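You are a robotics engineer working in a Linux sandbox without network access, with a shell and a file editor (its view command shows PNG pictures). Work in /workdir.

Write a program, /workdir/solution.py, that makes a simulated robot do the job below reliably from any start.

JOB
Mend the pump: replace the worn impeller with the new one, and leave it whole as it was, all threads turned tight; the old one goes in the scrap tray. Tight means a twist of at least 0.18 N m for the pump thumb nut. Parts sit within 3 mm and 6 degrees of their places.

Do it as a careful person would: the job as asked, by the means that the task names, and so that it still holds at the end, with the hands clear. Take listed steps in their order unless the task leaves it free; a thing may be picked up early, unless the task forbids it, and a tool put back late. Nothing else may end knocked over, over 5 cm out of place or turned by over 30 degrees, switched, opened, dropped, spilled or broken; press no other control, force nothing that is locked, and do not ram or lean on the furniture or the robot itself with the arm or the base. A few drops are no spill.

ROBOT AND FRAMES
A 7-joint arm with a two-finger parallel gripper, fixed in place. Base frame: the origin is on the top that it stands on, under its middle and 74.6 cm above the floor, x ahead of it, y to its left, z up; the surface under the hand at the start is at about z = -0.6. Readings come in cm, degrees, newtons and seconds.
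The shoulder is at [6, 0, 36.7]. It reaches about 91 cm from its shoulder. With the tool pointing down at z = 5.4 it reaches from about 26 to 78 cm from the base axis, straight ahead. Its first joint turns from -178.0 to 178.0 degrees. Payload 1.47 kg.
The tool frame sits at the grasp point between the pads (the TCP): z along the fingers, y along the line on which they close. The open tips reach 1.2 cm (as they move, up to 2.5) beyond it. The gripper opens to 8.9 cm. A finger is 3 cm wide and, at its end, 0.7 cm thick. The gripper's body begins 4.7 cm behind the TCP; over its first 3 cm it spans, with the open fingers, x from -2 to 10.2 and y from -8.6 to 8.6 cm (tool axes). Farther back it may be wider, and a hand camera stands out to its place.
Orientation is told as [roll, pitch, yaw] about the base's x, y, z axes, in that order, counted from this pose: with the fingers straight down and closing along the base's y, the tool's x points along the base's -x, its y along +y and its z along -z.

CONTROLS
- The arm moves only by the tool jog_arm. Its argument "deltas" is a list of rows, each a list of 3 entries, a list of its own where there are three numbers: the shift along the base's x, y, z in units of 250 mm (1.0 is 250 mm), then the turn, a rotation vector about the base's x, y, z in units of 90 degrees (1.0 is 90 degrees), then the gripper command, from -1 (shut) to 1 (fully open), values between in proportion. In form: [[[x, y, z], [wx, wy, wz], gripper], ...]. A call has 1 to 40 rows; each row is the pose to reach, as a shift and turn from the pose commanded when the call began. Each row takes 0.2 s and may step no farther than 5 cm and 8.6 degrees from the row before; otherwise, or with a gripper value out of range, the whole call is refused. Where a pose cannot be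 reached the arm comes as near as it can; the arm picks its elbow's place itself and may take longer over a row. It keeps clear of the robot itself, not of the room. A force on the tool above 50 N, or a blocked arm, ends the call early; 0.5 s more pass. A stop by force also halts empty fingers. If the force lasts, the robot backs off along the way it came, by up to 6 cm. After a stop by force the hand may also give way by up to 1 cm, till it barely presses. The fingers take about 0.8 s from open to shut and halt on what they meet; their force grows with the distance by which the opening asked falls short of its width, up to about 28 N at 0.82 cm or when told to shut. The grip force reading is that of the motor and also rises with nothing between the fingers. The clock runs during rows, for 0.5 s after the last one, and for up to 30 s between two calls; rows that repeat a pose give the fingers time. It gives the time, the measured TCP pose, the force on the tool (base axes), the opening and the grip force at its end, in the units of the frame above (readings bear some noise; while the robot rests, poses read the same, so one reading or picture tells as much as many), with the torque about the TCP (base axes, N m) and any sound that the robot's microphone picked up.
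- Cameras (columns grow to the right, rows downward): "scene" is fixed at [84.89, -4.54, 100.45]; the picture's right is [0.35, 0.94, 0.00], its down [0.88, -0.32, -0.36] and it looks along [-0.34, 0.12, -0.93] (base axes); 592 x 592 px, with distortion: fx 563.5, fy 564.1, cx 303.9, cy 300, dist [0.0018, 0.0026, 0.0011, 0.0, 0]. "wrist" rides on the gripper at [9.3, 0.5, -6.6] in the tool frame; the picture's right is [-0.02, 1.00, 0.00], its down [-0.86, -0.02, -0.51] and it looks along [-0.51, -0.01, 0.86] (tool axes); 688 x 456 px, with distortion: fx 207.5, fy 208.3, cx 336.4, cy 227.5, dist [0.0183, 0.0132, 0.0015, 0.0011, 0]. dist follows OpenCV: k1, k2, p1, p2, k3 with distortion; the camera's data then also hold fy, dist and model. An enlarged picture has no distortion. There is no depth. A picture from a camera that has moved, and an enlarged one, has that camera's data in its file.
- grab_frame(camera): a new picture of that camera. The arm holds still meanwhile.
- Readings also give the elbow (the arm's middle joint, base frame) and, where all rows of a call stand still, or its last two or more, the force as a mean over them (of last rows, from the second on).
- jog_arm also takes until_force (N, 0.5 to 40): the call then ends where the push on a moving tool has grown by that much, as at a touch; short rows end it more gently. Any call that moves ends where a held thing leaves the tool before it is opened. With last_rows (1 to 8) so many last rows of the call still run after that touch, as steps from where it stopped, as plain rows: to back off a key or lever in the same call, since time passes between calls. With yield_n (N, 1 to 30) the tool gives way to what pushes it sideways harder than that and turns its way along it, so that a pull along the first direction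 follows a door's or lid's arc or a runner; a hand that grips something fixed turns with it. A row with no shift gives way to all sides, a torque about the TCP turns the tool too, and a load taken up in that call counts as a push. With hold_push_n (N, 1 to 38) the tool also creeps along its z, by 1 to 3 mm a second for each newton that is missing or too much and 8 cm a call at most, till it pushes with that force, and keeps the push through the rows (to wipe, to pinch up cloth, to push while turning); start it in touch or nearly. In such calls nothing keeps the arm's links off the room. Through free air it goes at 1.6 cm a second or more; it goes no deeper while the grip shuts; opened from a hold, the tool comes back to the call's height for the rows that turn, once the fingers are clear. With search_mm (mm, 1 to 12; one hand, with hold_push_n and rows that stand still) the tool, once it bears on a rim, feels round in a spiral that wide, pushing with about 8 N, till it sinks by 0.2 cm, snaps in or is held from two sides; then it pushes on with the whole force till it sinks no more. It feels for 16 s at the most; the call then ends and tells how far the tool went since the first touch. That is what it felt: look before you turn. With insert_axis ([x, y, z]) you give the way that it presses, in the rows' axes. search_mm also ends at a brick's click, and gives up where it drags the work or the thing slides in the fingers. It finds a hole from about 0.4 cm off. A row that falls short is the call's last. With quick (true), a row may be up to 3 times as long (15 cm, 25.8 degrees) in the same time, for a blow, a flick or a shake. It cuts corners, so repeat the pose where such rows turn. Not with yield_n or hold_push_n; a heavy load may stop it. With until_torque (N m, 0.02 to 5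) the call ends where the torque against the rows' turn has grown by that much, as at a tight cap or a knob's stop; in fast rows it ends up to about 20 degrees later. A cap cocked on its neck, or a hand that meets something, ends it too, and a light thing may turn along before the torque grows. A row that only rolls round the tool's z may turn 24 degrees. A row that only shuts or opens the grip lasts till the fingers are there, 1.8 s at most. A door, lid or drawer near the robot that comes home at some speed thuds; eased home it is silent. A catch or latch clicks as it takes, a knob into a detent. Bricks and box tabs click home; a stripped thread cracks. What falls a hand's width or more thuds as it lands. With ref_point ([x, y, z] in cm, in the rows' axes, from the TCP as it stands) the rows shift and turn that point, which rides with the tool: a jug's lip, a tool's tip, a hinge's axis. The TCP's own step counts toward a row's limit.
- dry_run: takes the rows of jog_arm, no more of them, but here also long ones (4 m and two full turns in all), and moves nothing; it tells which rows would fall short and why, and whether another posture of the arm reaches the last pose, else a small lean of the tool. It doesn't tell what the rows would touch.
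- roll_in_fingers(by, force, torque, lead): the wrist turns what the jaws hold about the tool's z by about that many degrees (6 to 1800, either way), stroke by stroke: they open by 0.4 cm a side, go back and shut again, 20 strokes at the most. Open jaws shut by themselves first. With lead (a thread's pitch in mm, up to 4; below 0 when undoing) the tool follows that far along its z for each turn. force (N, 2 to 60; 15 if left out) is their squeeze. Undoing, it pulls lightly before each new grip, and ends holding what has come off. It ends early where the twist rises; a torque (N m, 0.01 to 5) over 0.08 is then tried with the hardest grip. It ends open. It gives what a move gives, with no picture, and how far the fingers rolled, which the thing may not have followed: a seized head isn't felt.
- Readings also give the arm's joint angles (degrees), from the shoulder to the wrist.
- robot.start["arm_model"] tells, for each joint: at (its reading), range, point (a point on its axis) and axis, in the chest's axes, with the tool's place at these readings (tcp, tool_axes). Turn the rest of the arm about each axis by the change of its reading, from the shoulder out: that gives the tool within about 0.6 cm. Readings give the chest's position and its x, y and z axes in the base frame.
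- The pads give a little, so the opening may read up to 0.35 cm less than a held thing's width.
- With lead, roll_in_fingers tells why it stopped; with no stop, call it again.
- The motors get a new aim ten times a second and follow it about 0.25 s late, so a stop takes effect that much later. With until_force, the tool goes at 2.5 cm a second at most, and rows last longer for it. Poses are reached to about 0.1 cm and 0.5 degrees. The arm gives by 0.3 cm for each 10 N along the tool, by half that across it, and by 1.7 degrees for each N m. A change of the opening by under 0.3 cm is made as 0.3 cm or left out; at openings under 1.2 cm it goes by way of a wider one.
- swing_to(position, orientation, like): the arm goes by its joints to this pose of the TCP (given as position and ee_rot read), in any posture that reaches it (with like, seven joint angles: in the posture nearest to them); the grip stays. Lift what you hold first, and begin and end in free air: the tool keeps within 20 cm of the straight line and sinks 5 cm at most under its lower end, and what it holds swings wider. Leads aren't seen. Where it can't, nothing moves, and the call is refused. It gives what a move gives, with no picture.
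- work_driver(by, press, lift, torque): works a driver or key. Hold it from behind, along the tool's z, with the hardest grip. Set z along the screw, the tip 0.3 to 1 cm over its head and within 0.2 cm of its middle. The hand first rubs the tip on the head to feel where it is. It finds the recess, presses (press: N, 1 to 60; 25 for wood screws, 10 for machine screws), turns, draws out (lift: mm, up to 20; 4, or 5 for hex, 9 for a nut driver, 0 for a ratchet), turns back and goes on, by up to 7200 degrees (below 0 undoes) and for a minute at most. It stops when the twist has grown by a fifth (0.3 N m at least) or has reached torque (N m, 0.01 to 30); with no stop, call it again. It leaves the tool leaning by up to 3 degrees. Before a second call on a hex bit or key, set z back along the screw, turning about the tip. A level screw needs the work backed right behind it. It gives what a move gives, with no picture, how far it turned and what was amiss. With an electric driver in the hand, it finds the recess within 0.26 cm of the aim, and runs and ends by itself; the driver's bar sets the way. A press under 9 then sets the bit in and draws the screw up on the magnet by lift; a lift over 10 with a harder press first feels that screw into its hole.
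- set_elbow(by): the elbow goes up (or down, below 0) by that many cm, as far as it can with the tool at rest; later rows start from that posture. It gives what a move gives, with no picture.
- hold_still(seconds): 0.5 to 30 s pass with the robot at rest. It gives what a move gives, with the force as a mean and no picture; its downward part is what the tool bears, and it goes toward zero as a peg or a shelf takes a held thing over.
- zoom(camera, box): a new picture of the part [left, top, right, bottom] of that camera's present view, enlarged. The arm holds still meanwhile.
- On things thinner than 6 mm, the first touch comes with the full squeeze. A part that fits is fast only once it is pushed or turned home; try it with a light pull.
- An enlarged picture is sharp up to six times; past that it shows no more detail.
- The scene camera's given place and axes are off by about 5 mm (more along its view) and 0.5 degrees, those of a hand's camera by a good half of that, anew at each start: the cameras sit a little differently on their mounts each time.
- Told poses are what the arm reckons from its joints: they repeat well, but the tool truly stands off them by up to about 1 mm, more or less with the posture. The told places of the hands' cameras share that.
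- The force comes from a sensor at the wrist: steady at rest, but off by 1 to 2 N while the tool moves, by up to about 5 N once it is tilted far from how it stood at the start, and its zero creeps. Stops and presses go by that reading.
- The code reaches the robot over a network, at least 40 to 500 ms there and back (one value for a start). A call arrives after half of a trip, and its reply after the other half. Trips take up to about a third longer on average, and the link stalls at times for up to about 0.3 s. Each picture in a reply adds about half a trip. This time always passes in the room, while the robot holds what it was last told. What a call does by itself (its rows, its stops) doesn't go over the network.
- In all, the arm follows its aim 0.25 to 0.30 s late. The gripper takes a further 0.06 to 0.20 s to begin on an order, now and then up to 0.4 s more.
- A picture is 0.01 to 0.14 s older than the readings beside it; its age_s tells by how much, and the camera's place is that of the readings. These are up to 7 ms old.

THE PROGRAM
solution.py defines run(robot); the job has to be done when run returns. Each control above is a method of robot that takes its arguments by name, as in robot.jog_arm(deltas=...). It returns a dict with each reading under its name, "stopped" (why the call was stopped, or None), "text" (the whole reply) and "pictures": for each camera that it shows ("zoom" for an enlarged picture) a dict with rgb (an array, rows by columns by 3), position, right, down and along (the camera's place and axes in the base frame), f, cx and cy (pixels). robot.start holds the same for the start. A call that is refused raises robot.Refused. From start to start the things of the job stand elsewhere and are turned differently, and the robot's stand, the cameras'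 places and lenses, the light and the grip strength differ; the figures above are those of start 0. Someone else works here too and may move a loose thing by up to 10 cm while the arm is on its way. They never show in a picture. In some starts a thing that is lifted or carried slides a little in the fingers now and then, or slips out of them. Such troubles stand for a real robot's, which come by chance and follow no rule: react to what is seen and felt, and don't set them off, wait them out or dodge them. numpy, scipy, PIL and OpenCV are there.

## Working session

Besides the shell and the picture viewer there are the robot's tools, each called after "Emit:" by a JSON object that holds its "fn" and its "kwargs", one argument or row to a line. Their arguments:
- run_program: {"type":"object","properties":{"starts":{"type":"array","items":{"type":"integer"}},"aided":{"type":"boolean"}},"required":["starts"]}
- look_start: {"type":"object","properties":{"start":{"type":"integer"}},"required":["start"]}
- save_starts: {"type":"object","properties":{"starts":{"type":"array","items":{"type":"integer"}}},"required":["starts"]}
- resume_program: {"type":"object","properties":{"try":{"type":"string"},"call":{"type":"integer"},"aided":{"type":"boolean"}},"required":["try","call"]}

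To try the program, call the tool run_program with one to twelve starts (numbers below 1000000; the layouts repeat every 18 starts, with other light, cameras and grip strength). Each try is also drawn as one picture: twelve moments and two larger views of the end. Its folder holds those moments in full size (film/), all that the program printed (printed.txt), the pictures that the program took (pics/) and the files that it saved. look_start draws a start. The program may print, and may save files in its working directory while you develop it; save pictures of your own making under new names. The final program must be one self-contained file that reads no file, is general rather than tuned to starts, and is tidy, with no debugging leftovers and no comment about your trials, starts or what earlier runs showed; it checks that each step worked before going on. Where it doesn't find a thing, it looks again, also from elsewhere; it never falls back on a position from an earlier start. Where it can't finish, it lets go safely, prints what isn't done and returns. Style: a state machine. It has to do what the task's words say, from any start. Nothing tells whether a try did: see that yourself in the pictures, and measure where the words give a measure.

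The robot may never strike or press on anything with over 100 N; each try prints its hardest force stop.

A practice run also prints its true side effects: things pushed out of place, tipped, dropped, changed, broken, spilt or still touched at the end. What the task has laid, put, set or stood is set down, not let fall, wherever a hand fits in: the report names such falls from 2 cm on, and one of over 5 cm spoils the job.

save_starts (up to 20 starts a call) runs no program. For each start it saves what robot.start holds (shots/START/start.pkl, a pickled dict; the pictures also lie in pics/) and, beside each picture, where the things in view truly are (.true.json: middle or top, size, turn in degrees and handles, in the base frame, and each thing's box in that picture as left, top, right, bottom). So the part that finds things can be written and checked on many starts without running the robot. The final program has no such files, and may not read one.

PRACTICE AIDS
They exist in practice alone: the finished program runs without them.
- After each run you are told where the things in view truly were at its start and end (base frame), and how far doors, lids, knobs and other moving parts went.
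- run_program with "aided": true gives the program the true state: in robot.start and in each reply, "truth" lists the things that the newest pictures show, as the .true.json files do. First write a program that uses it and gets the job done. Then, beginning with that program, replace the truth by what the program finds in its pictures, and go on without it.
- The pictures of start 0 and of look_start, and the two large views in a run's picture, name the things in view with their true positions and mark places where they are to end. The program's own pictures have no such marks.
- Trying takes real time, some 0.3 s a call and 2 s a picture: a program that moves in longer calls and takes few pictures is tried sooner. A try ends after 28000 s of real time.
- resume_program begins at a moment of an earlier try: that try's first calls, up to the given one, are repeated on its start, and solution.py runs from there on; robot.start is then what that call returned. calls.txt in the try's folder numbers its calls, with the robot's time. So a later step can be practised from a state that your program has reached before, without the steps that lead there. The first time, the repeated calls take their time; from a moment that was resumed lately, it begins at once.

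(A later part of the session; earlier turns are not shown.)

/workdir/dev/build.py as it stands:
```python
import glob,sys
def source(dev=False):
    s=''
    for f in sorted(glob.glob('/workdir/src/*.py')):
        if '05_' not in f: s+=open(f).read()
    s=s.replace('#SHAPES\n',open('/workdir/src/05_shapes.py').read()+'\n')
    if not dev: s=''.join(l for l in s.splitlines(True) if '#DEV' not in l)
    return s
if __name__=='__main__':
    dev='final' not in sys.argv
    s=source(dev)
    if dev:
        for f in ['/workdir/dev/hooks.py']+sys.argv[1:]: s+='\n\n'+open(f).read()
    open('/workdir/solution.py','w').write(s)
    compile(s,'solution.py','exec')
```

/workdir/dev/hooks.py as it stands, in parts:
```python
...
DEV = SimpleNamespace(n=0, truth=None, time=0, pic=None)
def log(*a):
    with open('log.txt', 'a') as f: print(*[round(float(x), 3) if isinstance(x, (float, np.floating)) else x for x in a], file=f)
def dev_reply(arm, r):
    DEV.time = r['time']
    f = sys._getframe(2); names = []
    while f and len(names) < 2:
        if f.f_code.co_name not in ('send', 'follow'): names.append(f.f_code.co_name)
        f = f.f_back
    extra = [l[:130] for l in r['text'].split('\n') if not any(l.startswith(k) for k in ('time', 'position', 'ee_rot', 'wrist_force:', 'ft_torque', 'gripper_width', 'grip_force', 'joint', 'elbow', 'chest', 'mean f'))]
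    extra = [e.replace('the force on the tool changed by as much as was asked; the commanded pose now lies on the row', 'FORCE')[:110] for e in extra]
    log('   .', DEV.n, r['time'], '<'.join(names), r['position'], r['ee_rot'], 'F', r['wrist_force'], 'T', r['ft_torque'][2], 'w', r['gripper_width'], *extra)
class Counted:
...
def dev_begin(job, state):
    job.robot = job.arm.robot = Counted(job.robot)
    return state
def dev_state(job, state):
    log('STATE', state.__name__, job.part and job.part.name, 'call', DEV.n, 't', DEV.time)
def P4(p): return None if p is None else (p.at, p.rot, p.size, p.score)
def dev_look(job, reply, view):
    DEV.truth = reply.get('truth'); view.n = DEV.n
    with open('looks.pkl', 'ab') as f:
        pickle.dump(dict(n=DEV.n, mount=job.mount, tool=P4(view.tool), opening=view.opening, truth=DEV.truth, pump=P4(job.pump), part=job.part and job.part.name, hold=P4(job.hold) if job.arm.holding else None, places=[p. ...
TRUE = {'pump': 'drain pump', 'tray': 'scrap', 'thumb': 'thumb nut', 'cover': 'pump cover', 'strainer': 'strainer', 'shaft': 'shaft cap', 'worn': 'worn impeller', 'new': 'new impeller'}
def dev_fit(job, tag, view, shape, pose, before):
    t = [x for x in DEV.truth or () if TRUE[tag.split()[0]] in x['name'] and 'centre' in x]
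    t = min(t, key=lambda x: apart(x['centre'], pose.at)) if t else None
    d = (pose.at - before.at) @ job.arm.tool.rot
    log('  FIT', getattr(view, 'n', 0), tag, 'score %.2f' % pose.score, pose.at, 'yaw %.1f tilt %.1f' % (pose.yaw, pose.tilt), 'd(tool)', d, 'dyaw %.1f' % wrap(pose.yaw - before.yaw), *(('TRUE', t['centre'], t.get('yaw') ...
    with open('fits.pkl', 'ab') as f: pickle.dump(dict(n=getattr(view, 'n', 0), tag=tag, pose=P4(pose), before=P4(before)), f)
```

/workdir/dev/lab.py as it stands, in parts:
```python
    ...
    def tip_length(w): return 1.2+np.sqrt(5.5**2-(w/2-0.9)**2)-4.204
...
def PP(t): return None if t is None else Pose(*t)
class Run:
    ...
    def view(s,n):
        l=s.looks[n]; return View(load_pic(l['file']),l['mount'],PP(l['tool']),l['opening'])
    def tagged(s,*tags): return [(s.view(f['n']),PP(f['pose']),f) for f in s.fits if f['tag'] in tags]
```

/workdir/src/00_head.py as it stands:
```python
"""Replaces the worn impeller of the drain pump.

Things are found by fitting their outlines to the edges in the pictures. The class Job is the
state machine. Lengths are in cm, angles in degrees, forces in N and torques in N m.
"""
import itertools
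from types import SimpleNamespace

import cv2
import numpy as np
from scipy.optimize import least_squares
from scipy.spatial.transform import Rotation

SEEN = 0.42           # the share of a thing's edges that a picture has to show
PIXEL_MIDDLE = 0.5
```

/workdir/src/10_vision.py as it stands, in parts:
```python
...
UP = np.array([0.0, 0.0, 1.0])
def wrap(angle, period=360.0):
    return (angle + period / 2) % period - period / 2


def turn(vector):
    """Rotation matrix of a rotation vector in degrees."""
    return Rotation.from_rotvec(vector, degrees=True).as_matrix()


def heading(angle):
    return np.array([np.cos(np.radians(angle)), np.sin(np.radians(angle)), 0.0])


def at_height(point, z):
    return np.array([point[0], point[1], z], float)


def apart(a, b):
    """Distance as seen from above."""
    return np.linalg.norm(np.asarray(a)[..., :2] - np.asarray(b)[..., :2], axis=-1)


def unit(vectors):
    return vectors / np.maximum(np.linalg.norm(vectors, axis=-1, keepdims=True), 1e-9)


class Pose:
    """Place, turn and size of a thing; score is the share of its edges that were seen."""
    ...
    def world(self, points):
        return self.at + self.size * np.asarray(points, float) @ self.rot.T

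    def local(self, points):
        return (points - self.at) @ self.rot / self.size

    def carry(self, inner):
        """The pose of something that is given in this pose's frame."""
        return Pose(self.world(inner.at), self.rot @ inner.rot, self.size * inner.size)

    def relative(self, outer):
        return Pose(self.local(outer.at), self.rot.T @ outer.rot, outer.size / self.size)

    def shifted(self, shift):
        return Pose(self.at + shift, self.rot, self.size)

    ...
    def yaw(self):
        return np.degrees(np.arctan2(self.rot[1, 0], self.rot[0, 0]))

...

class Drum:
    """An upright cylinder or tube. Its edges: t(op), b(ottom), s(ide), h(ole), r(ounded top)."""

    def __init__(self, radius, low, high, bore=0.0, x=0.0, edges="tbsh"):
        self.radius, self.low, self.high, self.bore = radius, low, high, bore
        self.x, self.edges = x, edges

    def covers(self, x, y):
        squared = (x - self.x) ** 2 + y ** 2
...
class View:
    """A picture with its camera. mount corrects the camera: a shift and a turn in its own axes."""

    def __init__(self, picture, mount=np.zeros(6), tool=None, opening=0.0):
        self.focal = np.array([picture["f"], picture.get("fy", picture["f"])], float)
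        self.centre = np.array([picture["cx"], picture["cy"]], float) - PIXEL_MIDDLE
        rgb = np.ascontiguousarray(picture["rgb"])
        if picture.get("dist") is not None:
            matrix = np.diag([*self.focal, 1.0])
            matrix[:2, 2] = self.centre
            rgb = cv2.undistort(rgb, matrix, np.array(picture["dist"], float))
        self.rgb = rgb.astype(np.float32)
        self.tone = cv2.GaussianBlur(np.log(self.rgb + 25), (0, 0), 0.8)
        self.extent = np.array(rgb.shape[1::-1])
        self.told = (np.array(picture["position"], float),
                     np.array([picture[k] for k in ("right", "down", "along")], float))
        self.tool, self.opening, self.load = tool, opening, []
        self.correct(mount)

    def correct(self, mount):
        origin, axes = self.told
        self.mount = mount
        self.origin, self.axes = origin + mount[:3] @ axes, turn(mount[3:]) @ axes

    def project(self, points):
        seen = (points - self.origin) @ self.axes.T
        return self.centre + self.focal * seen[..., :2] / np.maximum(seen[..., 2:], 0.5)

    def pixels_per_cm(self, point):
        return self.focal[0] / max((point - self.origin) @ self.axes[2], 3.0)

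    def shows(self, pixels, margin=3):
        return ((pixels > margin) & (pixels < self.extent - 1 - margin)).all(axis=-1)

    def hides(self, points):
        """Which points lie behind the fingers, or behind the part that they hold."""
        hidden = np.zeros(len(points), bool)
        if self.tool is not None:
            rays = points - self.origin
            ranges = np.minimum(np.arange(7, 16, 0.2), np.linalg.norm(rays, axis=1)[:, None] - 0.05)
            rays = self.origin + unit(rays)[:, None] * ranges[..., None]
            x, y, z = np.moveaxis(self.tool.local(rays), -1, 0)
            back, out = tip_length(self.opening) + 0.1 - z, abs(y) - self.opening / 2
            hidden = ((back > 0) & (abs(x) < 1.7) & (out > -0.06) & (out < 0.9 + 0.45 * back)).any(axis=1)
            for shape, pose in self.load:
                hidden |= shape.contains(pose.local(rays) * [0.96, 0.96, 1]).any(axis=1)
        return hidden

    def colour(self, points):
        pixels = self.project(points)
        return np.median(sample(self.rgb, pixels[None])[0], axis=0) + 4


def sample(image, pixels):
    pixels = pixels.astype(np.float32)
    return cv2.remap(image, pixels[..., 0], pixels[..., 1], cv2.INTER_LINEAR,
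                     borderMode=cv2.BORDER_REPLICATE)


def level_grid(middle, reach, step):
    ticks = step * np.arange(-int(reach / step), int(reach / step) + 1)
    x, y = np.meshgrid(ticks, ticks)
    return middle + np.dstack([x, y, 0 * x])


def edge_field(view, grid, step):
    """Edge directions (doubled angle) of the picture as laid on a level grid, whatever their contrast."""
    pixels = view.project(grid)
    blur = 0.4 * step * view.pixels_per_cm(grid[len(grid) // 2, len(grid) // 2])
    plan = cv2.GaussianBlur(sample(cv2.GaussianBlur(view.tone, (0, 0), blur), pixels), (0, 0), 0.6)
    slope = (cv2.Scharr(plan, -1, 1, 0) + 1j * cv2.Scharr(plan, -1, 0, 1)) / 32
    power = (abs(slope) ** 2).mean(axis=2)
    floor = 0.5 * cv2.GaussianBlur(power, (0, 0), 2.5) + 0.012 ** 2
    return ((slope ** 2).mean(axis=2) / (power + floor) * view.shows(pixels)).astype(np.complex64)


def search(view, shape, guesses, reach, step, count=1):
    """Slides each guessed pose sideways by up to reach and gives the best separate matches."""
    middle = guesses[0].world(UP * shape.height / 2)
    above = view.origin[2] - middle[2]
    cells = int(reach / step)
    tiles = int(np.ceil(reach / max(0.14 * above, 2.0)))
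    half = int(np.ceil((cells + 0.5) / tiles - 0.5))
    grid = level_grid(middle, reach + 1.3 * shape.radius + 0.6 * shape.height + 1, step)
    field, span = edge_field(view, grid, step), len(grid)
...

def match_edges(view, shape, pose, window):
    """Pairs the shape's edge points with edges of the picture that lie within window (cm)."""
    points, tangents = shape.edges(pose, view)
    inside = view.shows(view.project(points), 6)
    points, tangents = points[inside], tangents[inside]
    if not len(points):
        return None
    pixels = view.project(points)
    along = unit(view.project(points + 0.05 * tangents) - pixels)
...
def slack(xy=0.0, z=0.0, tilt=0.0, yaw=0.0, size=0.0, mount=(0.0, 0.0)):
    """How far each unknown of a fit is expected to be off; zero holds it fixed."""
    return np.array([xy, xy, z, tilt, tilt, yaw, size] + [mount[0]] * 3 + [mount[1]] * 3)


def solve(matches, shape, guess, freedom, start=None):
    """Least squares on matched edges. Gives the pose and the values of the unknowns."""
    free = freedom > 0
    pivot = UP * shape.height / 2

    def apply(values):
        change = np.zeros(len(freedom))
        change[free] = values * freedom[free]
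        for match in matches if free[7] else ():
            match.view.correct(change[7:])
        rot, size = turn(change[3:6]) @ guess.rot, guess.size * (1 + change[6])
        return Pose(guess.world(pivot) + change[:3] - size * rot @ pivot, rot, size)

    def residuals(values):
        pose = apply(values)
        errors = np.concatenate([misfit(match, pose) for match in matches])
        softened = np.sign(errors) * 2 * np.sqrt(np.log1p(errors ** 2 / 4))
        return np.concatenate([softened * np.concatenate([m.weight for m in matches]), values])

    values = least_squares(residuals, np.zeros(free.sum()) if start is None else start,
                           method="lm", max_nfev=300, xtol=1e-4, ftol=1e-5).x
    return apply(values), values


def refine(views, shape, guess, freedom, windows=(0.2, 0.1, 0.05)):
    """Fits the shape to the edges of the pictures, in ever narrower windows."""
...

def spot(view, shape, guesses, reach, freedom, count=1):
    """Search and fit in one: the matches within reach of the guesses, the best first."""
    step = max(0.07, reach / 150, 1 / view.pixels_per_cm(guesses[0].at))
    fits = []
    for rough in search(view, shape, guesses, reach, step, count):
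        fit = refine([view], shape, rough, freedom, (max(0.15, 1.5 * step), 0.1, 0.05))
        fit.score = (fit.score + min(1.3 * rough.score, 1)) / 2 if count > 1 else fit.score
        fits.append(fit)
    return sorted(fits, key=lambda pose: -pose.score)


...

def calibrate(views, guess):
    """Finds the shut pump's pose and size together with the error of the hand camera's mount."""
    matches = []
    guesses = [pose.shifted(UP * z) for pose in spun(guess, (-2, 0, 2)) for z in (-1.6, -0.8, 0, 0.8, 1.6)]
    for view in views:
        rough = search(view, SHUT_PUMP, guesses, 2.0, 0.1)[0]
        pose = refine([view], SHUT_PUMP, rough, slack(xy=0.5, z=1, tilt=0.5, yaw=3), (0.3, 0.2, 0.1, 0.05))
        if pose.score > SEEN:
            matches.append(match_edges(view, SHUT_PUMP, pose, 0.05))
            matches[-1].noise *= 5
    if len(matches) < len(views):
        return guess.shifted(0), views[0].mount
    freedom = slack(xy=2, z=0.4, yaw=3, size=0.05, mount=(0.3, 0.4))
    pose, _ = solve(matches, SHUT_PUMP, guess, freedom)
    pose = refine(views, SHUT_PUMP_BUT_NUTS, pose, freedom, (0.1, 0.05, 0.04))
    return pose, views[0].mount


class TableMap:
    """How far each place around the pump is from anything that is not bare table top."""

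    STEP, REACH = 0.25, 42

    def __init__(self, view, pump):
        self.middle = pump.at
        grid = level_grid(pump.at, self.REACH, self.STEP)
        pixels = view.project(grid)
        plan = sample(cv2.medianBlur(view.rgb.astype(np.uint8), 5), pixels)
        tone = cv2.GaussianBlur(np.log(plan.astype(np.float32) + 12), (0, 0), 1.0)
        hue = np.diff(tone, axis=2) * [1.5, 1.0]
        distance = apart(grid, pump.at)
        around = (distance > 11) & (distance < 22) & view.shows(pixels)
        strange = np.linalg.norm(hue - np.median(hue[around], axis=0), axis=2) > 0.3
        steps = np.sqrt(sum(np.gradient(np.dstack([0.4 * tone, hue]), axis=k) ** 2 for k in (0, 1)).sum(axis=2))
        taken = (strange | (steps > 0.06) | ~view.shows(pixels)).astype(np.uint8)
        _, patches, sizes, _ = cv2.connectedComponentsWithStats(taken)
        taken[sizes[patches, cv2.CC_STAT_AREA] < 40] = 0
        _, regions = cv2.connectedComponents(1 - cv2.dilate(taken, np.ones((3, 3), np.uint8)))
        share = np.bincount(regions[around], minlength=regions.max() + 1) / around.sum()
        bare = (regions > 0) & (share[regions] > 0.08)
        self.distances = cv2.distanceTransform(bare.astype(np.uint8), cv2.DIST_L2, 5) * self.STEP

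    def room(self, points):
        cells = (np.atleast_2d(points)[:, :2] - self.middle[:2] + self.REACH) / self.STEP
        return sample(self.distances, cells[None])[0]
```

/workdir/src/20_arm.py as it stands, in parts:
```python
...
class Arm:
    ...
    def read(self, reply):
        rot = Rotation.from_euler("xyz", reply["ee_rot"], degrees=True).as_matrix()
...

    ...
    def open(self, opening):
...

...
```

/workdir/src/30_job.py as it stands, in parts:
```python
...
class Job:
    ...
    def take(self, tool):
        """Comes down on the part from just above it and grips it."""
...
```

```bash
cd /workdir && cp -r src tmp/src_v1 && python3 - <<'E'
import re
s=open('src/10_vision.py').read()
a=s.index('class Drum:'); b=s.index('#SHAPES')
s=s[:a]+'''class Solid:
    """An upright prism. Its edges: t(op), b(ottom), s(ide), h(ole), r(ounded top)."""

    def __init__(self, low, high, at, edges):
        self.low, self.high, self.at, self.edges = low, high, at_height(at, 0), edges

    def placed(self, x, z):
        solid = copy.copy(self)
        solid.low, solid.high, solid.at = self.low + z, self.high + z, self.at + [x, 0, 0]
        return solid

    def gap(self, x, y, z):
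        return np.maximum(self.level_gap(x - self.at[0], y - self.at[1]), np.maximum(self.low - z, z - self.high))

    def contours(self, eye):
        """The edges that depend on where the eye is, as points, outward normals and tangents."""
        return ()


class Drum(Solid):
    """A cylinder, or with a bore a tube."""

    def __init__(self, radius, low, high, bore=0.0, at=(0, 0), edges="tbsh"):
        super().__init__(low, high, at, edges)
        self.radius, self.bore = radius, bore

    def level_gap(self, x, y):
        distance = np.sqrt(x * x + y * y)
        return np.maximum(distance - self.radius, self.bore - distance) if self.bore else distance - self.radius

    def outlines(self):
        for radius, sign in ((self.radius, 1), (self.bore, -1)):
            if radius and (sign > 0 or "h" in self.edges):
                out = heading(np.linspace(0, 360, int(14 + 12 * radius), endpoint=False))
                yield self.at + radius * out, sign * out

    def contours(self, eye):
        facing = azimuth(eye - self.at)
        graze = np.degrees(np.arccos(self.radius / max(apart(eye, self.at), self.radius)))
        if "s" in self.edges and graze > 45:
            heights = np.arange(self.low + 0.15, self.high - 0.05, 0.3)[:, None]
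            for out in (heading(facing + graze), heading(facing - graze)):
                yield self.at + self.radius * out + heights * UP, out + 0 * heights, UP + 0 * heights
        if "r" in self.edges:
            out = heading(facing + np.linspace(graze, 360 * (eye[2] > self.high) - graze, 16))
            yield self.at + self.radius * out + self.high * UP, out, np.cross(UP, out)


class Slab(Solid):
    """A level plate, or with a wall thickness a frame."""

    def __init__(self, half_x, half_y, low, high, wall=None, yaw=0.0, at=(0, 0), edges="tb"):
        super().__init__(low, high, at, edges)
        self.half, self.wall, self.yaw = np.array([half_x, half_y]), wall, yaw

    def level_gap(self, x, y):
        cos, sin, _ = heading(self.yaw)
        gap = np.maximum(abs(cos * x + sin * y) - self.half[0], abs(cos * y - sin * x) - self.half[1])
        return np.maximum(gap, -gap - self.wall) if self.wall else gap

    def outlines(self):
        for inset, sign in ((0, 1), (self.wall, -1))[:2 if self.wall else 1]:
            half = self.half - inset
            for side in range(4):
                out, along = heading(self.yaw + 90 * side), heading(self.yaw + 90 * side + 90)
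                length = half[1 - side % 2] - 0.3
                steps = np.linspace(-length, length, int(2 + 3 * length) * int(length > 0))[:, None]
                yield self.at + half[side % 2] * out + steps * along, sign * out + 0 * steps


class Shape:
    """A union of drums and slabs that knows which of its edges an eye can see."""

    RAY_STEPS = np.concatenate([np.geomspace(0.05, 1, 10), np.arange(1.25, 12, 0.3)])

    def __init__(self, *solids):
        self.solids, self.rims = solids, []
        for solid in solids:
            for name, z, inward in (("t", solid.high, -UP), ("b", solid.low, UP)):
                for points, out in solid.outlines() if name in solid.edges else ():
                    points = points + z * UP
                    bare = self.gap(points + 0.02 * (out + inward)) >= 0
                    self.rims.append((points[bare], out[bare], np.cross(UP, out[bare])))
        self.corners = np.concatenate([points + z * UP for solid in solids
                                       for points, _ in solid.outlines() for z in (solid.low, solid.high)])
        self.height, self.radius = self.corners[:, 2].max(), apart(self.corners, (0, 0)).max()
        self.middle = UP * self.height / 2

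    def gap(self, points):
        """About how far the points are from the shape; below zero inside it."""
        x, y, z = np.moveaxis(points, -1, 0).copy()
        return np.min([solid.gap(x, y, z) for solid in self.solids], axis=0)

    def edges(self, pose, view):
        """Points and tangents, in the base frame, of the edges that the view shows."""
        eye = pose.local(view.origin)
        contours = [contour for solid in self.solids for contour in solid.contours(eye)]
        points, out, tangents = (np.concatenate(part) for part in zip(*self.rims, *contours))
        steps = self.RAY_STEPS[self.RAY_STEPS < self.height + 2 * self.radius, None]
        rays = (points + 0.02 * out)[:, None] + unit(eye - points)[:, None] * steps
        seen = (self.gap(rays) >= 0).all(axis=1) & ~view.hides(pose.world(points))
        return pose.world(points[seen]), tangents[seen] @ pose.rot.T

    def resting(self, point, rot, size):
        """The pose, turned so, with the middle over the point and the lowest corner at its height."""
        pose = Pose(np.zeros(3), rot, size)
        return pose.shifted(point - at_height(pose.world(self.middle), pose.world(self.corners)[:, 2].min()))


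'''+s[b:]
s=s.replace('''def heading(angle):
    return np.array([np.cos(np.radians(angle)), np.sin(np.radians(angle)), 0.0])
''','''def heading(angle):
    angle = np.radians(angle)
    return np.array([np.cos(angle), np.sin(angle), 0 * angle]).T


def azimuth(vector):
    return np.degrees(np.arctan2(vector[1], vector[0]))
''')
s=s.replace("return np.degrees(np.arctan2(self.rot[1, 0], self.rot[0, 0]))","return azimuth(self.rot[:, 0])")
a=s.index('    def hides(self, points):'); b=s.index('def sample(')
s=s[:a]+'''    def hides(self, points):
        """Which points lie behind the fingers, or behind one of the screens (shape and pose)."""
        hidden = np.zeros(len(points), bool)
        if self.tool is None:
            return hidden
        eye, seen = self.tool.local(self.origin), self.tool.local(points)
        shares = np.clip((np.linspace(-1.7, 1.7, 9) - eye[0]) / np.minimum(seen[:, :1] - eye[0], -1e-3), 0, 1)
        x, y, z = np.moveaxis(eye + shares[..., None] * (seen - eye)[:, None], -1, 0)
        back, out = tip_length(self.opening) + 0.1 - z, abs(y) - self.opening / 2
        hidden = ((back > 0) & (abs(x) < 1.71) & (out > -0.06) & (out < 0.9 + 0.45 * back)).any(axis=1)
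        for shape, pose in self.screens:
            ranges = np.linalg.norm(points - self.origin, axis=1)[:, None]
            steps = np.linalg.norm(pose.world(shape.middle) - self.origin) + np.arange(-8, 8, 0.2)
            rays = self.origin + unit(points - self.origin)[:, None] * np.minimum(steps, ranges - 0.3)[..., None]
            hidden |= (shape.gap(pose.local(rays) * [0.97, 0.97, 1]) < 0).any(axis=1)
        return hidden


'''+s[b:]
s=s.replace("self.tool, self.opening, self.load = tool, opening, []","self.tool, self.opening, self.screens = tool, opening, []")
a=s.index('def search('); b=s.index('def match_edges(')
s=s[:a]+'''class Plan:
    """The directions of a picture's edges, whatever their contrast, laid on a level grid."""

    def __init__(self, view, middle, reach, step):
        self.view, self.middle, self.step = view, middle, step
        pixels = view.project(level_grid(middle, reach, step))
        smooth = cv2.GaussianBlur(view.tone, (0, 0), 0.4 * step * view.pixels_per_cm(middle))
        plan = cv2.GaussianBlur(sample(smooth, pixels), (0, 0), 0.6)
        slope = (cv2.Scharr(plan, -1, 1, 0) + 1j * cv2.Scharr(plan, -1, 0, 1)) / 32
        power = (abs(slope) ** 2).mean(axis=2)
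        floor = 0.5 * cv2.GaussianBlur(power, (0, 0), 2.5) + 0.012 ** 2
        self.field = ((slope ** 2).mean(axis=2) / (power + floor) * view.shows(pixels)).astype(np.complex64)

    def cells(self, points):
        eye = self.view.origin
        flat = eye + (points - eye) * (eye[2] - self.middle[2]) / np.maximum(eye[2] - points[:, 2:], 1.0)
        return (flat - self.middle)[:, :2] / self.step + len(self.field) // 2

    def agreement(self, shape, pose, half):
        """How well the shape's edges agree with the picture's, for shifts of up to half cells."""
        points, tangents = shape.edges(pose, self.view)
        cells = self.cells(points)
        weights = -(unit(self.cells(points + 0.05 * tangents) - cells) @ [1, -1j]) ** 2
        total = np.zeros((2 * half + 1,) * 2, np.complex64)
        for (u, v), weight in zip(np.rint(cells).astype(int).tolist(), weights.astype(np.complex64)):
            if half <= min(u, v) and max(u, v) < len(self.field) - half:
                total += self.field[v - half:v + half + 1, u - half:u + half + 1] * weight
        return total.real / max(len(points), 20)


def search(views, shape, guesses, reach, step, count=1):
    """Slides each guessed pose sideways by up to reach and gives the best matches that differ."""
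    middle = guesses[0].world(shape.middle)
    plans = [Plan(view, middle, reach + 1.3 * shape.radius + 0.6 * shape.height + 3, step) for view in views]
    tiles = int(np.ceil(reach / max(0.14 * (views[0].origin[2] - middle[2]), 2.0)))
    half = int(np.ceil((int(reach / step) + 0.5) / tiles - 0.5))
    offsets = (np.arange(tiles) - (tiles - 1) / 2) * (2 * half + 1) * step
    found, best = [], []
    for guess, dx, dy in itertools.product(guesses, offsets, offsets):
        pose = guess.shifted([dx, dy, 0])
        scores = np.mean([plan.agreement(shape, pose, half) for plan in plans], axis=0)
        for _ in range(min(count, 2)):
            v, u = np.unravel_index(scores.argmax(), scores.shape)
            found.append(pose.shifted([(u - half) * step, (v - half) * step, 0]))
            found[-1].score = float(scores[v, u])
            cv2.circle(scores, (int(u), int(v)), int(1.5 / step), -1.0, -1)
    for pose in sorted(found, key=lambda p: -p.score):
        if len(best) < count and all(apart(pose.at, other.at) > 1.5 or pose.relative(other).tilt > 35 for other in best):
            best.append(pose)
    return best


'''+s[b:]
a=s.index('def edge_field('); b=s.index('class Plan:')
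s=s[:a]+s[b:]
s=s.replace('''    pivot = UP * shape.height / 2

''','''
''').replace('''        rot, size = turn(change[3:6]) @ guess.rot, guess.size * (1 + change[6])
        return Pose(guess.world(pivot) + change[:3] - size * rot @ pivot, rot, size)''','''        rot, size = guess.rot @ turn(change[3:6]), guess.size * (1 + change[6])
        return Pose(guess.world(shape.middle) + change[:3] - size * rot @ shape.middle, rot, size)''')
a=s.index('def spot('); b=s.index('def calibrate(')
s=s[:a]+'''def spot(views, shape, guesses, reach, freedom, count=1):
    """Search and fit in one: the matches within reach of the guesses, the best first."""
    step = max(0.07, reach / 150, 1 / views[0].pixels_per_cm(guesses[0].at))
    fits = []
    for rough in search(views, shape, guesses, reach, step, count):
        fit = refine(views, shape, rough, freedom, (max(0.15, 1.5 * step), 0.1, 0.05))
        fit.score = (fit.score + min(1.3 * rough.score, 1)) / 2 if count > 1 else fit.score
        fits.append(fit)
    return sorted(fits, key=lambda pose: -pose.score)


def best_of(poses):
    return max(poses, key=lambda pose: pose.score)


def spun(pose, angles):
    """The pose turned about its own axis by each of the angles."""
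    return [Pose(pose.at, pose.rot @ turn(UP * angle), pose.size) for angle in angles]


def tilted(tilts, spacing):
    """Turns that tip an upright thing by each of the tilts to all sides, about spacing apart."""
    counts = [max(round(360 * np.sin(np.radians(tilt)) / spacing), 1) for tilt in tilts]
    return [turn(UP * 360 * k / count) @ turn([0, tilt, 0]) for tilt, count in zip(tilts, counts) for k in range(count)]


'''+s[b:]
s=s.replace("search(view, SHUT_PUMP, guesses, 2.0, 0.1)","search([view], SHUT_PUMP, guesses, 2.0, 0.1)")
open('src/10_vision.py','w').write(s)
h=open('src/00_head.py').read().replace('import itertools','import copy\nimport itertools')
open('src/00_head.py','w').write(h)
E
cat > src/05_shapes.py <<'E'
# Nominal measures. The size factor that the pump's parts share is fitted from the pictures.
STUD_X, PIN_TOP, THREAD_PITCH = 6.72, 10.36, 0.1
IMPELLER_Z, CAP_Z, STRAINER_Z, RIM_Z, NUT_Z = 7.27, 9.40, 8.67, 9.16, 9.66
BOARD_HEIGHT, TRAY_FLOOR = 0.76, 0.4


def pin(x, radius, flat, low):
    return [Drum(radius, low, PIN_TOP - 0.2, at=(x, 0), edges="s"),
            Drum(flat, PIN_TOP - 0.2, PIN_TOP, at=(x, 0), edges="t")]


def placed(shape, x, z):
    return [solid.placed(x, z) for solid in shape.solids]


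def flank(side):
    """An ear with its stud, and the room that the outlet pipe may take."""
    return [Slab(1.75, 1.06, 8.3, RIM_Z, at=(6.05 * side, 0), edges=""), *pin(STUD_X * side, 0.29, 0.19, RIM_Z),
            Slab(0.95, 1.9, 6.8, 8.7, at=(2.1 * side, 5.6 * side), edges="")]


BODY = Shape(Slab(7.68, 5.75, 0.0, 0.6, edges="t"), Slab(3.2, 3.2, 0.6, 6.6, edges=""),
             Drum(4.42, 6.6, 7.1, edges=""), Drum(4.4, 7.1, STRAINER_Z, 3.9, edges=""),
             Drum(3.93, 7.1, STRAINER_Z, 3.45, edges="th"), Drum(4.42, STRAINER_Z, RIM_Z, 3.93, edges="th"),
             *pin(0, 0.39, 0.24, 7.1), *flank(1), *flank(-1))
ROUND_IMPELLER = Shape(Drum(2.88, 0.0, 0.27, 0.415, edges="tbh"), Drum(0.87, 0.27, 2.11, 0.415, edges="tsh"))
IMPELLER = Shape(*ROUND_IMPELLER.solids,
                 *(Slab(1.0, 0.105, 0.27, 0.93, yaw=a, at=1.75 * heading(a), edges="t") for a in range(0, 360, 60)))
SWEPT_IMPELLER = Shape(*ROUND_IMPELLER.solids, Drum(2.75, 0.27, 0.93, edges=""))
CAP = Shape(Drum(0.96, 0.0, 1.45, 0.415, edges="bsh"), Drum(0.885, 1.45, 1.59, edges="r"), Drum(0.7, 1.59, 1.66, edges=""))
STRAINER = Shape(Drum(3.8, 0.0, 0.29, edges="tb"), Drum(2.18, 0.29, 3.07, edges="r"))
ROUND_COVER = Shape(Drum(4.43, 0.0, 0.4, edges="t"), Drum(2.78, 0.4, 3.33), Drum(1.39, 3.33, 6.03, 1.035, edges="th"))
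COVER = Shape(*ROUND_COVER.solids, Slab(7.8, 1.06, 0.0, 0.4),
              *(Drum(0.38, 0.39, 0.43, at=(x, 0), edges="t") for x in (STUD_X, -STUD_X)))
NUT = Shape(Drum(0.7, 0.0, 0.48, 0.31, edges="bsh"), Drum(1.32, 0.48, 1.73, 0.31))
TRAY = Shape(Slab(6.9, 5.4, 0.0, 2.9, wall=0.45, edges="t"))
SHUT_PUMP = Shape(*BODY.solids, *placed(COVER, 0, RIM_Z), *placed(NUT, STUD_X, NUT_Z), *placed(NUT, -STUD_X, NUT_Z))
# The nuts may sit short of tight, so they take no part in the calibration.
SHUT_PUMP_BUT_NUTS = Shape(*BODY.solids, *placed(COVER, 0, RIM_Z),
                           *(Drum(1.4, NUT_Z, NUT_Z + 1.9, at=(x, 0), edges="") for x in (STUD_X, -STUD_X)))
E
cat > tmp/t.py <<'E'
exec(open('dev/lab.py').read())
SH={'thumb nut':NUT,'cover':COVER,'strainer':STRAINER,'shaft cap':CAP,'worn impeller':ROUND_IMPELLER,'new impeller':IMPELLER}
rows={}
for r in sorted(glob.glob('runs/01[02]_start*')):
    R=Run(r[5:])
    for name,sh in SH.items():
        if name in('thumb nut',): continue
        for v,p,f in R.tagged(name+' held'):
            b=PP(f['before']); yaw=4 if name in('cover','new impeller') else 0
            h=v.tool.relative(b); h.rot=turn(UP*h.yaw)@turn([180,0,0]); b2=v.tool.carry(h)
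            st=spot([v],sh,[b2],0.8,slack(xy=.2,z=.2,yaw=yaw))[0]
            fr=refine([v],sh,st,slack(xy=.2,z=.2,yaw=yaw,tilt=4))
            d=(st.at-b2.at)@v.tool.rot
            rows.setdefault(name,[]).append('%s/%d %.2f %.2f t%.0f (%.2f %.2f %.2f)'%(r[7]+r[14:],f['n'],st.score,fr.score,fr.relative(st).tilt,*d))
for k,v in rows.items(): print(k); print(' | '.join(v))
E
time python3 tmp/t.py
```

```text
cover
00/145 0.84 0.83 t0 (0.00 0.01 -0.06) | 00/148 0.80 0.82 t0 (0.02 0.01 -0.06) | 012/167 0.86 0.85 t0 (-0.03 -0.04 0.07) | 012/170 0.88 0.87 t0 (-0.01 -0.03 0.07) | 03/158 0.77 0.77 t0 (-0.06 -0.01 0.04) | 03/161 0.83 0.82 t0 (-0.08 -0.01 -0.01) | 07/152 0.86 0.88 t0 (-0.06 -0.02 0.05) | 07/155 0.88 0.87 t0 (-0.02 -0.03 0.02) | 07/351 0.89 0.93 t0 (-0.06 -0.02 0.03) | 07/356 0.89 0.87 t0 (-0.06 -0.01 0.00) | 20/130 0.81 0.80 t0 (0.03 -0.01 -0.08) | 21/184 0.88 0.89 t0 (0.01 -0.02 0.00) | 21/397 0.86 0.88 t0 (-0.00 -0.01 0.01) | 21/402 0.86 0.88 t0 (0.02 0.03 0.00) | 22/150 0.84 0.84 t0 (-0.05 -0.01 0.11) | 22/357 0.87 0.86 t0 (0.02 -0.00 0.05) | 22/362 0.85 0.85 t0 (-0.04 -0.00 -0.01) | 24/144 0.84 0.86 t0 (0.01 0.00 -0.01) | 26/160 0.87 0.87 t0 (-0.05 0.00 0.02) | 26/331 0.95 0.95 t0 (-0.01 0.02 0.02) | 26/336 0.91 0.90 t0 (-0.00 -0.01 -0.06)
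strainer
03/176 0.72 0.76 t1 (-0.05 0.02 0.07) | 03/179 0.89 0.93 t1 (-0.03 0.00 0.10) | 07/170 0.74 0.75 t1 (-0.05 0.00 0.10) | 07/173 0.93 0.95 t1 (-0.04 -0.01 0.08) | 07/320 0.88 0.93 t0 (-0.07 -0.01 0.03) | 07/325 0.94 0.94 t0 (-0.04 0.01 0.02) | 20/147 0.87 0.87 t0 (-0.01 0.04 0.04) | 21/201 0.94 0.94 t0 (-0.01 0.02 0.05) | 21/376 0.95 0.97 t1 (-0.02 0.00 0.01) | 21/381 0.98 0.99 t0 (-0.02 -0.01 -0.02) | 22/167 0.92 0.89 t1 (-0.08 -0.03 0.15) | 22/334 0.91 0.92 t1 (-0.06 0.01 0.03) | 22/339 0.98 0.95 t0 (0.00 -0.01 -0.02) | 24/162 0.87 0.91 t1 (-0.02 -0.02 0.09) | 26/177 0.95 0.96 t1 (0.01 -0.01 0.06) | 26/310 0.92 0.95 t1 (-0.10 0.01 0.05) | 26/315 0.90 0.94 t1 (-0.03 0.01 -0.03)
shaft cap
03/194 0.91 0.98 t2 (-0.12 -0.00 0.11) | 03/200 0.93 1.00 t2 (-0.16 -0.04 0.17) | 07/189 0.96 1.00 t3 (-0.16 -0.01 0.22) | 07/194 0.96 0.99 t2 (-0.12 -0.02 0.17) | 07/276 1.00 0.98 t3 (-0.12 -0.02 0.16) | 07/281 0.96 0.96 t3 (-0.13 -0.03 0.14) | 20/167 0.96 0.93 t1 (-0.13 0.02 0.06) | 21/221 1.00 1.00 t1 (-0.11 -0.01 0.05) | 21/302 0.99 0.99 t2 (-0.03 -0.03 -0.04) | 21/304 1.00 0.95 t2 (0.05 -0.02 -0.11) | 21/319 0.92 0.96 t3 (-0.12 -0.04 0.03) | 21/321 1.00 1.00 t1 (0.11 -0.03 -0.08) | 21/337 0.82 0.79 t3 (-0.06 0.01 -0.01) | 21/342 0.88 0.92 t0 (0.01 -0.00 -0.04) | 22/186 0.99 1.00 t1 (-0.20 -0.02 0.18) | 22/296 0.86 0.92 t2 (-0.05 -0.01 0.04) | 22/301 0.99 0.99 t2 (0.05 -0.01 0.03) | 24/182 1.00 1.00 t2 (-0.12 -0.01 0.17) | 26/197 0.85 0.92 t2 (-0.06 0.00 0.15) | 26/273 0.91 0.95 t3 (-0.07 0.01 0.09) | 26/278 0.89 0.95 t1 (0.03 -0.01 -0.03)
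worn impeller
03/215 0.66 0.67 t0 (-0.03 -0.02 0.06) | 03/225 0.93 0.93 t0 (0.01 0.00 0.06) | 07/209 0.65 0.65 t0 (-0.02 -0.02 0.09) | 07/217 0.90 0.91 t0 (-0.04 -0.04 0.10) | 20/196 0.87 0.86 t1 (-0.03 0.00 -0.06) | 21/251 0.90 0.88 t0 (-0.03 -0.02 0.08) | 22/214 0.87 0.86 t1 (-0.08 -0.05 0.13) | 24/212 0.91 0.92 t0 (-0.10 -0.01 0.05) | 26/227 0.91 0.90 t0 (-0.02 0.02 0.04)
new impeller
03/240 0.66 0.86 t5 (0.01 -0.02 0.18) | 03/242 0.70 0.91 t5 (0.03 0.01 0.15) | 03/261 0.83 0.84 t0 (-0.04 -0.01 0.02) | 03/266 0.91 0.89 t1 (0.00 -0.02 0.02) | 03/287 0.58 0.82 t5 (0.07 -0.03 -0.25) | 07/236 0.89 0.89 t1 (0.01 0.00 -0.05) | 07/241 0.85 0.88 t1 (-0.03 -0.02 -0.07) | 20/212 0.79 0.85 t1 (0.15 0.05 -0.21) | 20/214 0.80 0.79 t2 (0.07 -0.09 -0.14) | 20/229 0.87 0.87 t1 (-0.05 0.02 -0.02) | 20/234 0.83 0.84 t1 (0.05 -0.02 0.02) | 21/266 0.89 0.85 t1 (0.02 0.03 -0.00) | 21/271 0.94 0.92 t1 (0.02 -0.01 -0.04) | 22/229 0.85 0.89 t1 (0.00 -0.03 0.01) | 22/234 0.84 0.85 t1 (-0.16 -0.02 0.10) | 22/246 0.64 0.80 t3 (-0.33 0.03 0.18) | 22/263 0.80 0.80 t0 (-0.01 -0.01 0.02) | 22/268 0.87 0.87 t1 (-0.24 -0.01 0.20) | 26/242 0.89 0.91 t0 (-0.02 0.03 -0.02) | 26/247 0.90 0.90 t1 (0.00 -0.01 -0.06)
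real	0m5.208s
user	0m4.953s
sys	0m0.302s
```

```bash
cd /workdir && cat > src/20_arm.py <<'E'


# ---------------------------------------------------------------- arm

POINTING_DOWN = np.diag([-1.0, 1.0, -1.0])
SHOULDER = np.array([6.0, 0.0, 36.7])
STAND = Shape(Slab(13.7, 22.0, 0.0, 10.2))
WIDE_OPEN = 8.9
FINGER_HALF_WIDTH = 1.5
PLAY = 0.8                      # by how much the open fingers are wider than the thing between them
STANDOFF = 6.0                  # from how far the tool goes at a thing along its own axis
GIVE, SIDE_GIVE = 0.035, 0.025  # cm for each N on the tool
# Balls that cover the hand behind the fingers: middle in the tool frame, and radius.
HAND = np.array([[9.3, 0, -7.5, 2.7], [5, 0, -7.3, 2.6], *([0, y, -7.3, 2.6] for y in (-6, -2, 2, 6)),
                 [0, -2.5, -12, 4], [0, 2.5, -12, 4], [0, 0, -18, 4.5], [0, 0, -24.7, 5.5]])


class Trouble(Exception):
    """A step did not work out."""


class Slipped(Trouble):
    """The held part has left the fingers."""


def tip_length(opening):
    """How far the fingertips, which swing on links, reach beyond the TCP."""
    return np.sqrt(5.5 ** 2 - (opening / 2 - 0.9) ** 2) - 3.004


def finger_room(width):
    """Points, in the tool frame, that fill the room the fingers need to take a thing so wide."""
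    x, side, back, share = np.meshgrid(np.linspace(-FINGER_HALF_WIDTH, FINGER_HALF_WIDTH, 9), (-1, 1),
                                       (0, 0.4, 0.8, 1.3, 2, 3, 4, 5), (0, 0.5, 1))
    y = side * (width / 2 + 0.15 + share * (PLAY / 2 + 0.55 + 0.1 * back ** 2))
    return np.stack([x, y, tip_length(width) - back], axis=-1).reshape(-1, 3)


def bearing(point):
    return azimuth(point - SHOULDER)


def stance(at, yaw, lean=0.0):
    """A tool pose that points down but for a lean about the line on which the fingers close."""
    return Pose(at, turn(UP * yaw) @ turn([0, lean, 0]) @ POINTING_DOWN)


def rolled(at, angle=0.0):
    """The upright tool pose with the last joint at this angle from the middle of its range."""
    return stance(at, bearing(at) + 180 + angle)


def roll(tool):
    return wrap(azimuth(tool.rot[:, 1]) + 90 - bearing(tool.at))


def backed(tool, distance=STANDOFF):
    return tool.shifted(-distance * tool.rot[:, 2])


def wrist(tool):
    along, outward = tool.rot[:, 2], heading(bearing(tool.at))
    return tool.at - 24.7 * along - 7.6 * unit(outward - along * (outward @ along))


def hand_balls(tool):
    return np.array([*tool.world(HAND[:, :3]), wrist(tool)]), np.array([*HAND[:, 3], 6.5])


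def reachable(tool):
    return 15.5 < np.linalg.norm(wrist(tool) - SHOULDER) < 63.5 and abs(roll(tool)) < 155


def within_reach(point):
    """The nearest point over which the upright tool can roll freely."""
    return at_height(SHOULDER + np.clip(apart(point, SHOULDER), 27, 66) * heading(bearing(point)), point[2])


def turn_between(start, end):
    return Rotation.from_matrix(end @ start.T).as_rotvec(degrees=True)


def line(start, end, pace, turning=7.0):
    """The poses, one for each row, of a straight move that keeps the last joint within its range."""
    spin = bearing(end.at) + roll(end) - bearing(start.at) - roll(start)
    tip = turn_between(start.rot, turn(-UP * spin) @ end.rot)
    rows = max(np.linalg.norm(end.at - start.at) / pace, np.linalg.norm([spin, *tip]) / turning, 1)
    return [Pose(start.at + t * (end.at - start.at), turn(UP * t * spin) @ turn(t * tip) @ start.rot)
            for t in np.linspace(0, 1, int(np.ceil(rows - 1e-6)) + 1)[1:]]


class Arm:
    """Moves, grips and feels. tool is the measured pose, aim the one that the robot was told."""

    def __init__(self, robot):
        self.robot = robot
        self.read(robot.start)
        self.aim, self.asked, self.idle, self.holding = self.tool, self.opening, self.force, False

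    def read(self, reply):
        rot = Rotation.from_euler("xyz", reply["ee_rot"], degrees=True).as_matrix()
        self.tool = Pose(reply["position"], rot @ POINTING_DOWN)
        self.force, self.joints = np.array(reply["wrist_force"], float), reply["joint angles"]
        self.twist, self.opening = reply["ft_torque"][2], reply["gripper_width"]
        dev_reply(self, reply)  #DEV
        return reply["stopped"]

    @property
    def load(self):
        """The force on the tool, less what the sensor last read in free air."""
        return self.force - self.idle

    @property
    def contorted(self):
        """Whether the posture has used up some of the last joint's range."""
        return abs(self.joints[6] + roll(self.tool)) > 25

    def rows(self, poses):
        rows, last = [], np.zeros(3)
        for pose in poses:
            vector = turn_between(self.aim.rot, pose.rot)
            if np.linalg.norm(vector - last) > 180:
                vector *= 1 - 360 / np.linalg.norm(vector)
            last = vector
            rows.append([((pose.at - self.aim.at) / 25).tolist(), (vector / 90).tolist(),
                         float(min(2 * self.asked / WIDE_OPEN - 1, 1))])
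        return rows

    def send(self, poses, **stops):
        reply = self.robot.jog_arm(deltas=self.rows(poses), **stops)
        stopped, short = self.read(reply), "out of reach" in reply["text"]
        self.aim = self.tool if stopped or short else poses[-1]
        if short and not stopped and np.linalg.norm(self.tool.at - poses[-1].at) > 0.3:
            raise Trouble("the arm does not reach that far")
        return stopped

    def follow(self, poses, **stops):
        """Runs through the poses. Gives the reason if the robot stopped on the way."""
        opening, stopped = self.opening, None
        while poses and not stopped:
            stopped, poses = self.send(poses[:40], **stops), poses[40:]
        if self.holding and self.opening < opening - 0.3:
            self.send([self.aim] * 4)
        if self.holding and self.opening < 0.5:
            self.holding = False
            raise Slipped("it slipped out of the fingers")
        return stopped

    def move(self, *goals):
        """Goes through free air by way of the goals."""
        pace = 2.0 if self.holding else 3.5
        poses = [pose for start, end in zip((self.aim, *goals), goals) for pose in (*line(start, end, pace), end)]
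        stopped = self.follow(poses)
        error = self.tool.at - goals[-1].at
        if stopped or np.linalg.norm(error) > 1.0:
            self.aim = self.tool
            raise Trouble(f"the arm did not get to {goals[-1].at.round(1)}")
        self.aim = Pose(self.aim.at + error / 2, turn(turn_between(self.aim.rot, self.tool.rot) / 2) @ self.aim.rot)
        self.idle = self.force

    def settle(self, goal):
        """Goes to the goal as exactly as the play of the joints allows."""
        for _ in range(3):
            self.move(goal)
            if apart(self.tool.world(UP * 3), goal.world(UP * 3)) < 0.07:
                return

    def rise(self, z):
        if self.tool.at[2] < z - 0.5:
            self.move(Pose(at_height(self.aim.at, z), self.aim.rot))

    def route(self, goal, z):
        """The corners of the way up to the height z and across to over the goal."""
        ends = [self.aim, goal] if self.aim.at[2] < z - 0.5 else [goal]
        return [Pose(at_height(pose.at, max(pose.at[2], z)), pose.rot) for pose in ends]

    def travel(self, goal, z):
        """Goes up to the height z and across, and feels its way down to the goal."""
        self.move(*self.route(goal, z))
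        if goal.at[2] < z - 0.5 and self.feel(goal.at[2]):
            raise Trouble("something is in the hand's way")

    def can_travel(self, goal, z):
        """Asks the robot whether it gets to the goal, from above and at last along the tool."""
        goals = [*self.route(backed(goal), z), backed(goal), goal]
        poses = [pose for start, end in zip((self.aim, *goals), goals) for pose in line(start, end, 8, 20)]
        return "fall short" not in self.robot.dry_run(deltas=self.rows(poses))["text"]

    def swing(self, at):
        """Goes by the joints to the posture with the elbow up and the last joint in the middle."""
        self.read(self.robot.swing_to(position=at.tolist(), orientation=[0, 0, float(wrap(bearing(at) + 180))],
                                      like=[float(bearing(at)), -10, 0, 120, 0, 65, 0]))
        self.aim = rolled(at)

    def give_way(self):
        """The sideways shift that takes the side load off the tool."""
        return SIDE_GIVE * at_height(self.load, 0)

    def strain(self, rise, force):
        """Goes up or down in small steps, giving way to the side. Tells whether the force held it back."""
        sign, start = np.sign(rise), self.tool.at[2]
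        for _ in range(25):
            missing = force + sign * self.load[2]
            if missing <= 0:
                return True
            if sign * (self.tool.at[2] - start) >= abs(rise):
                return False
            step = UP * sign * np.clip(GIVE * missing + 0.05, 0.1, 0.35) + self.give_way()
            self.follow([self.aim.shifted(step / 2), self.aim.shifted(step)])
        raise Trouble("the arm does not follow")

    def feel(self, z, force=3.0, pace=0.5, way=UP):
        """Goes along the way to the height z. Tells whether something held the tool back with the force."""
        sign, bearing_on, start = np.sign(z - self.tool.at[2]), False, self.aim

        def on_way(height):
            return start.shifted(way * (height - start.at[2]) / way[2])

        while sign * (z - self.tool.at[2]) > 0:
            if not bearing_on:
                stopped = self.follow(line(start, on_way(z), pace), until_force=5)
                self.aim = on_way(self.aim.at[2])
                if not stopped and -sign * self.load[2] < 2:
                    break
            if self.strain(sign * 0.25, force):
                return True
            bearing_on, start = -sign * self.load[2] > 2, self.aim
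        return False

    def ease(self):
        """Takes the load off the tool."""
        self.follow(line(self.aim, Pose(self.tool.at, self.aim.rot), 0.4))

    def spin(self, angle, lead=0.0, turning=22.5, **stops):
        """Rolls the tool by the angle, anticlockwise from above, and rises by lead for each turn."""
        start = self.aim.shifted(self.give_way())
        angles = np.linspace(0, angle, int(np.ceil(abs(angle) / turning)) + 1)
        return self.follow([Pose(start.at + UP * lead * a / 360, turn(-a * start.rot[:, 2]) @ start.rot)
                            for a in angles], **stops)

    def open(self, opening):
        self.asked, self.holding = opening, False
        self.follow([self.aim])

    def grip(self, width, leeway=0.35):
        """Shuts the fingers on something that has to be about so wide."""
        self.open(0.0)
        self.holding = self.opening > 1 and abs(self.opening - width) < leeway
        if not self.holding:
            raise Trouble("the fingers did not get hold of it")

    def release(self):
        if not self.asked:
            self.open(self.opening + PLAY + 0.15)
E
cat > src/25_bench.py <<'E'


# ---------------------------------------------------------------- parts and bench

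ON_PUMP, IN_HAND, LOOSE, LOST, IN_TRAY = "on the pump", "in the hand", "lying loose", "not located", "in the tray"
SCREWED, PRESSED, LAID = "screwed", "pressed", "laid"
LEANS = np.arange(-30, 56, 5)  # at which the hand stays clear of the table
SHIFTED = 12                   # how far from a place a thing is looked for in one go


class Part:
    """A part of the pump, its seat there, and where it is now."""

    name = shape = fixing = seat_height = None
    waists = ()      # where the fingers can take it, as width, lower and upper end; the usual one first
    tip = None       # how high over its foot the fingertips are in the usual grip
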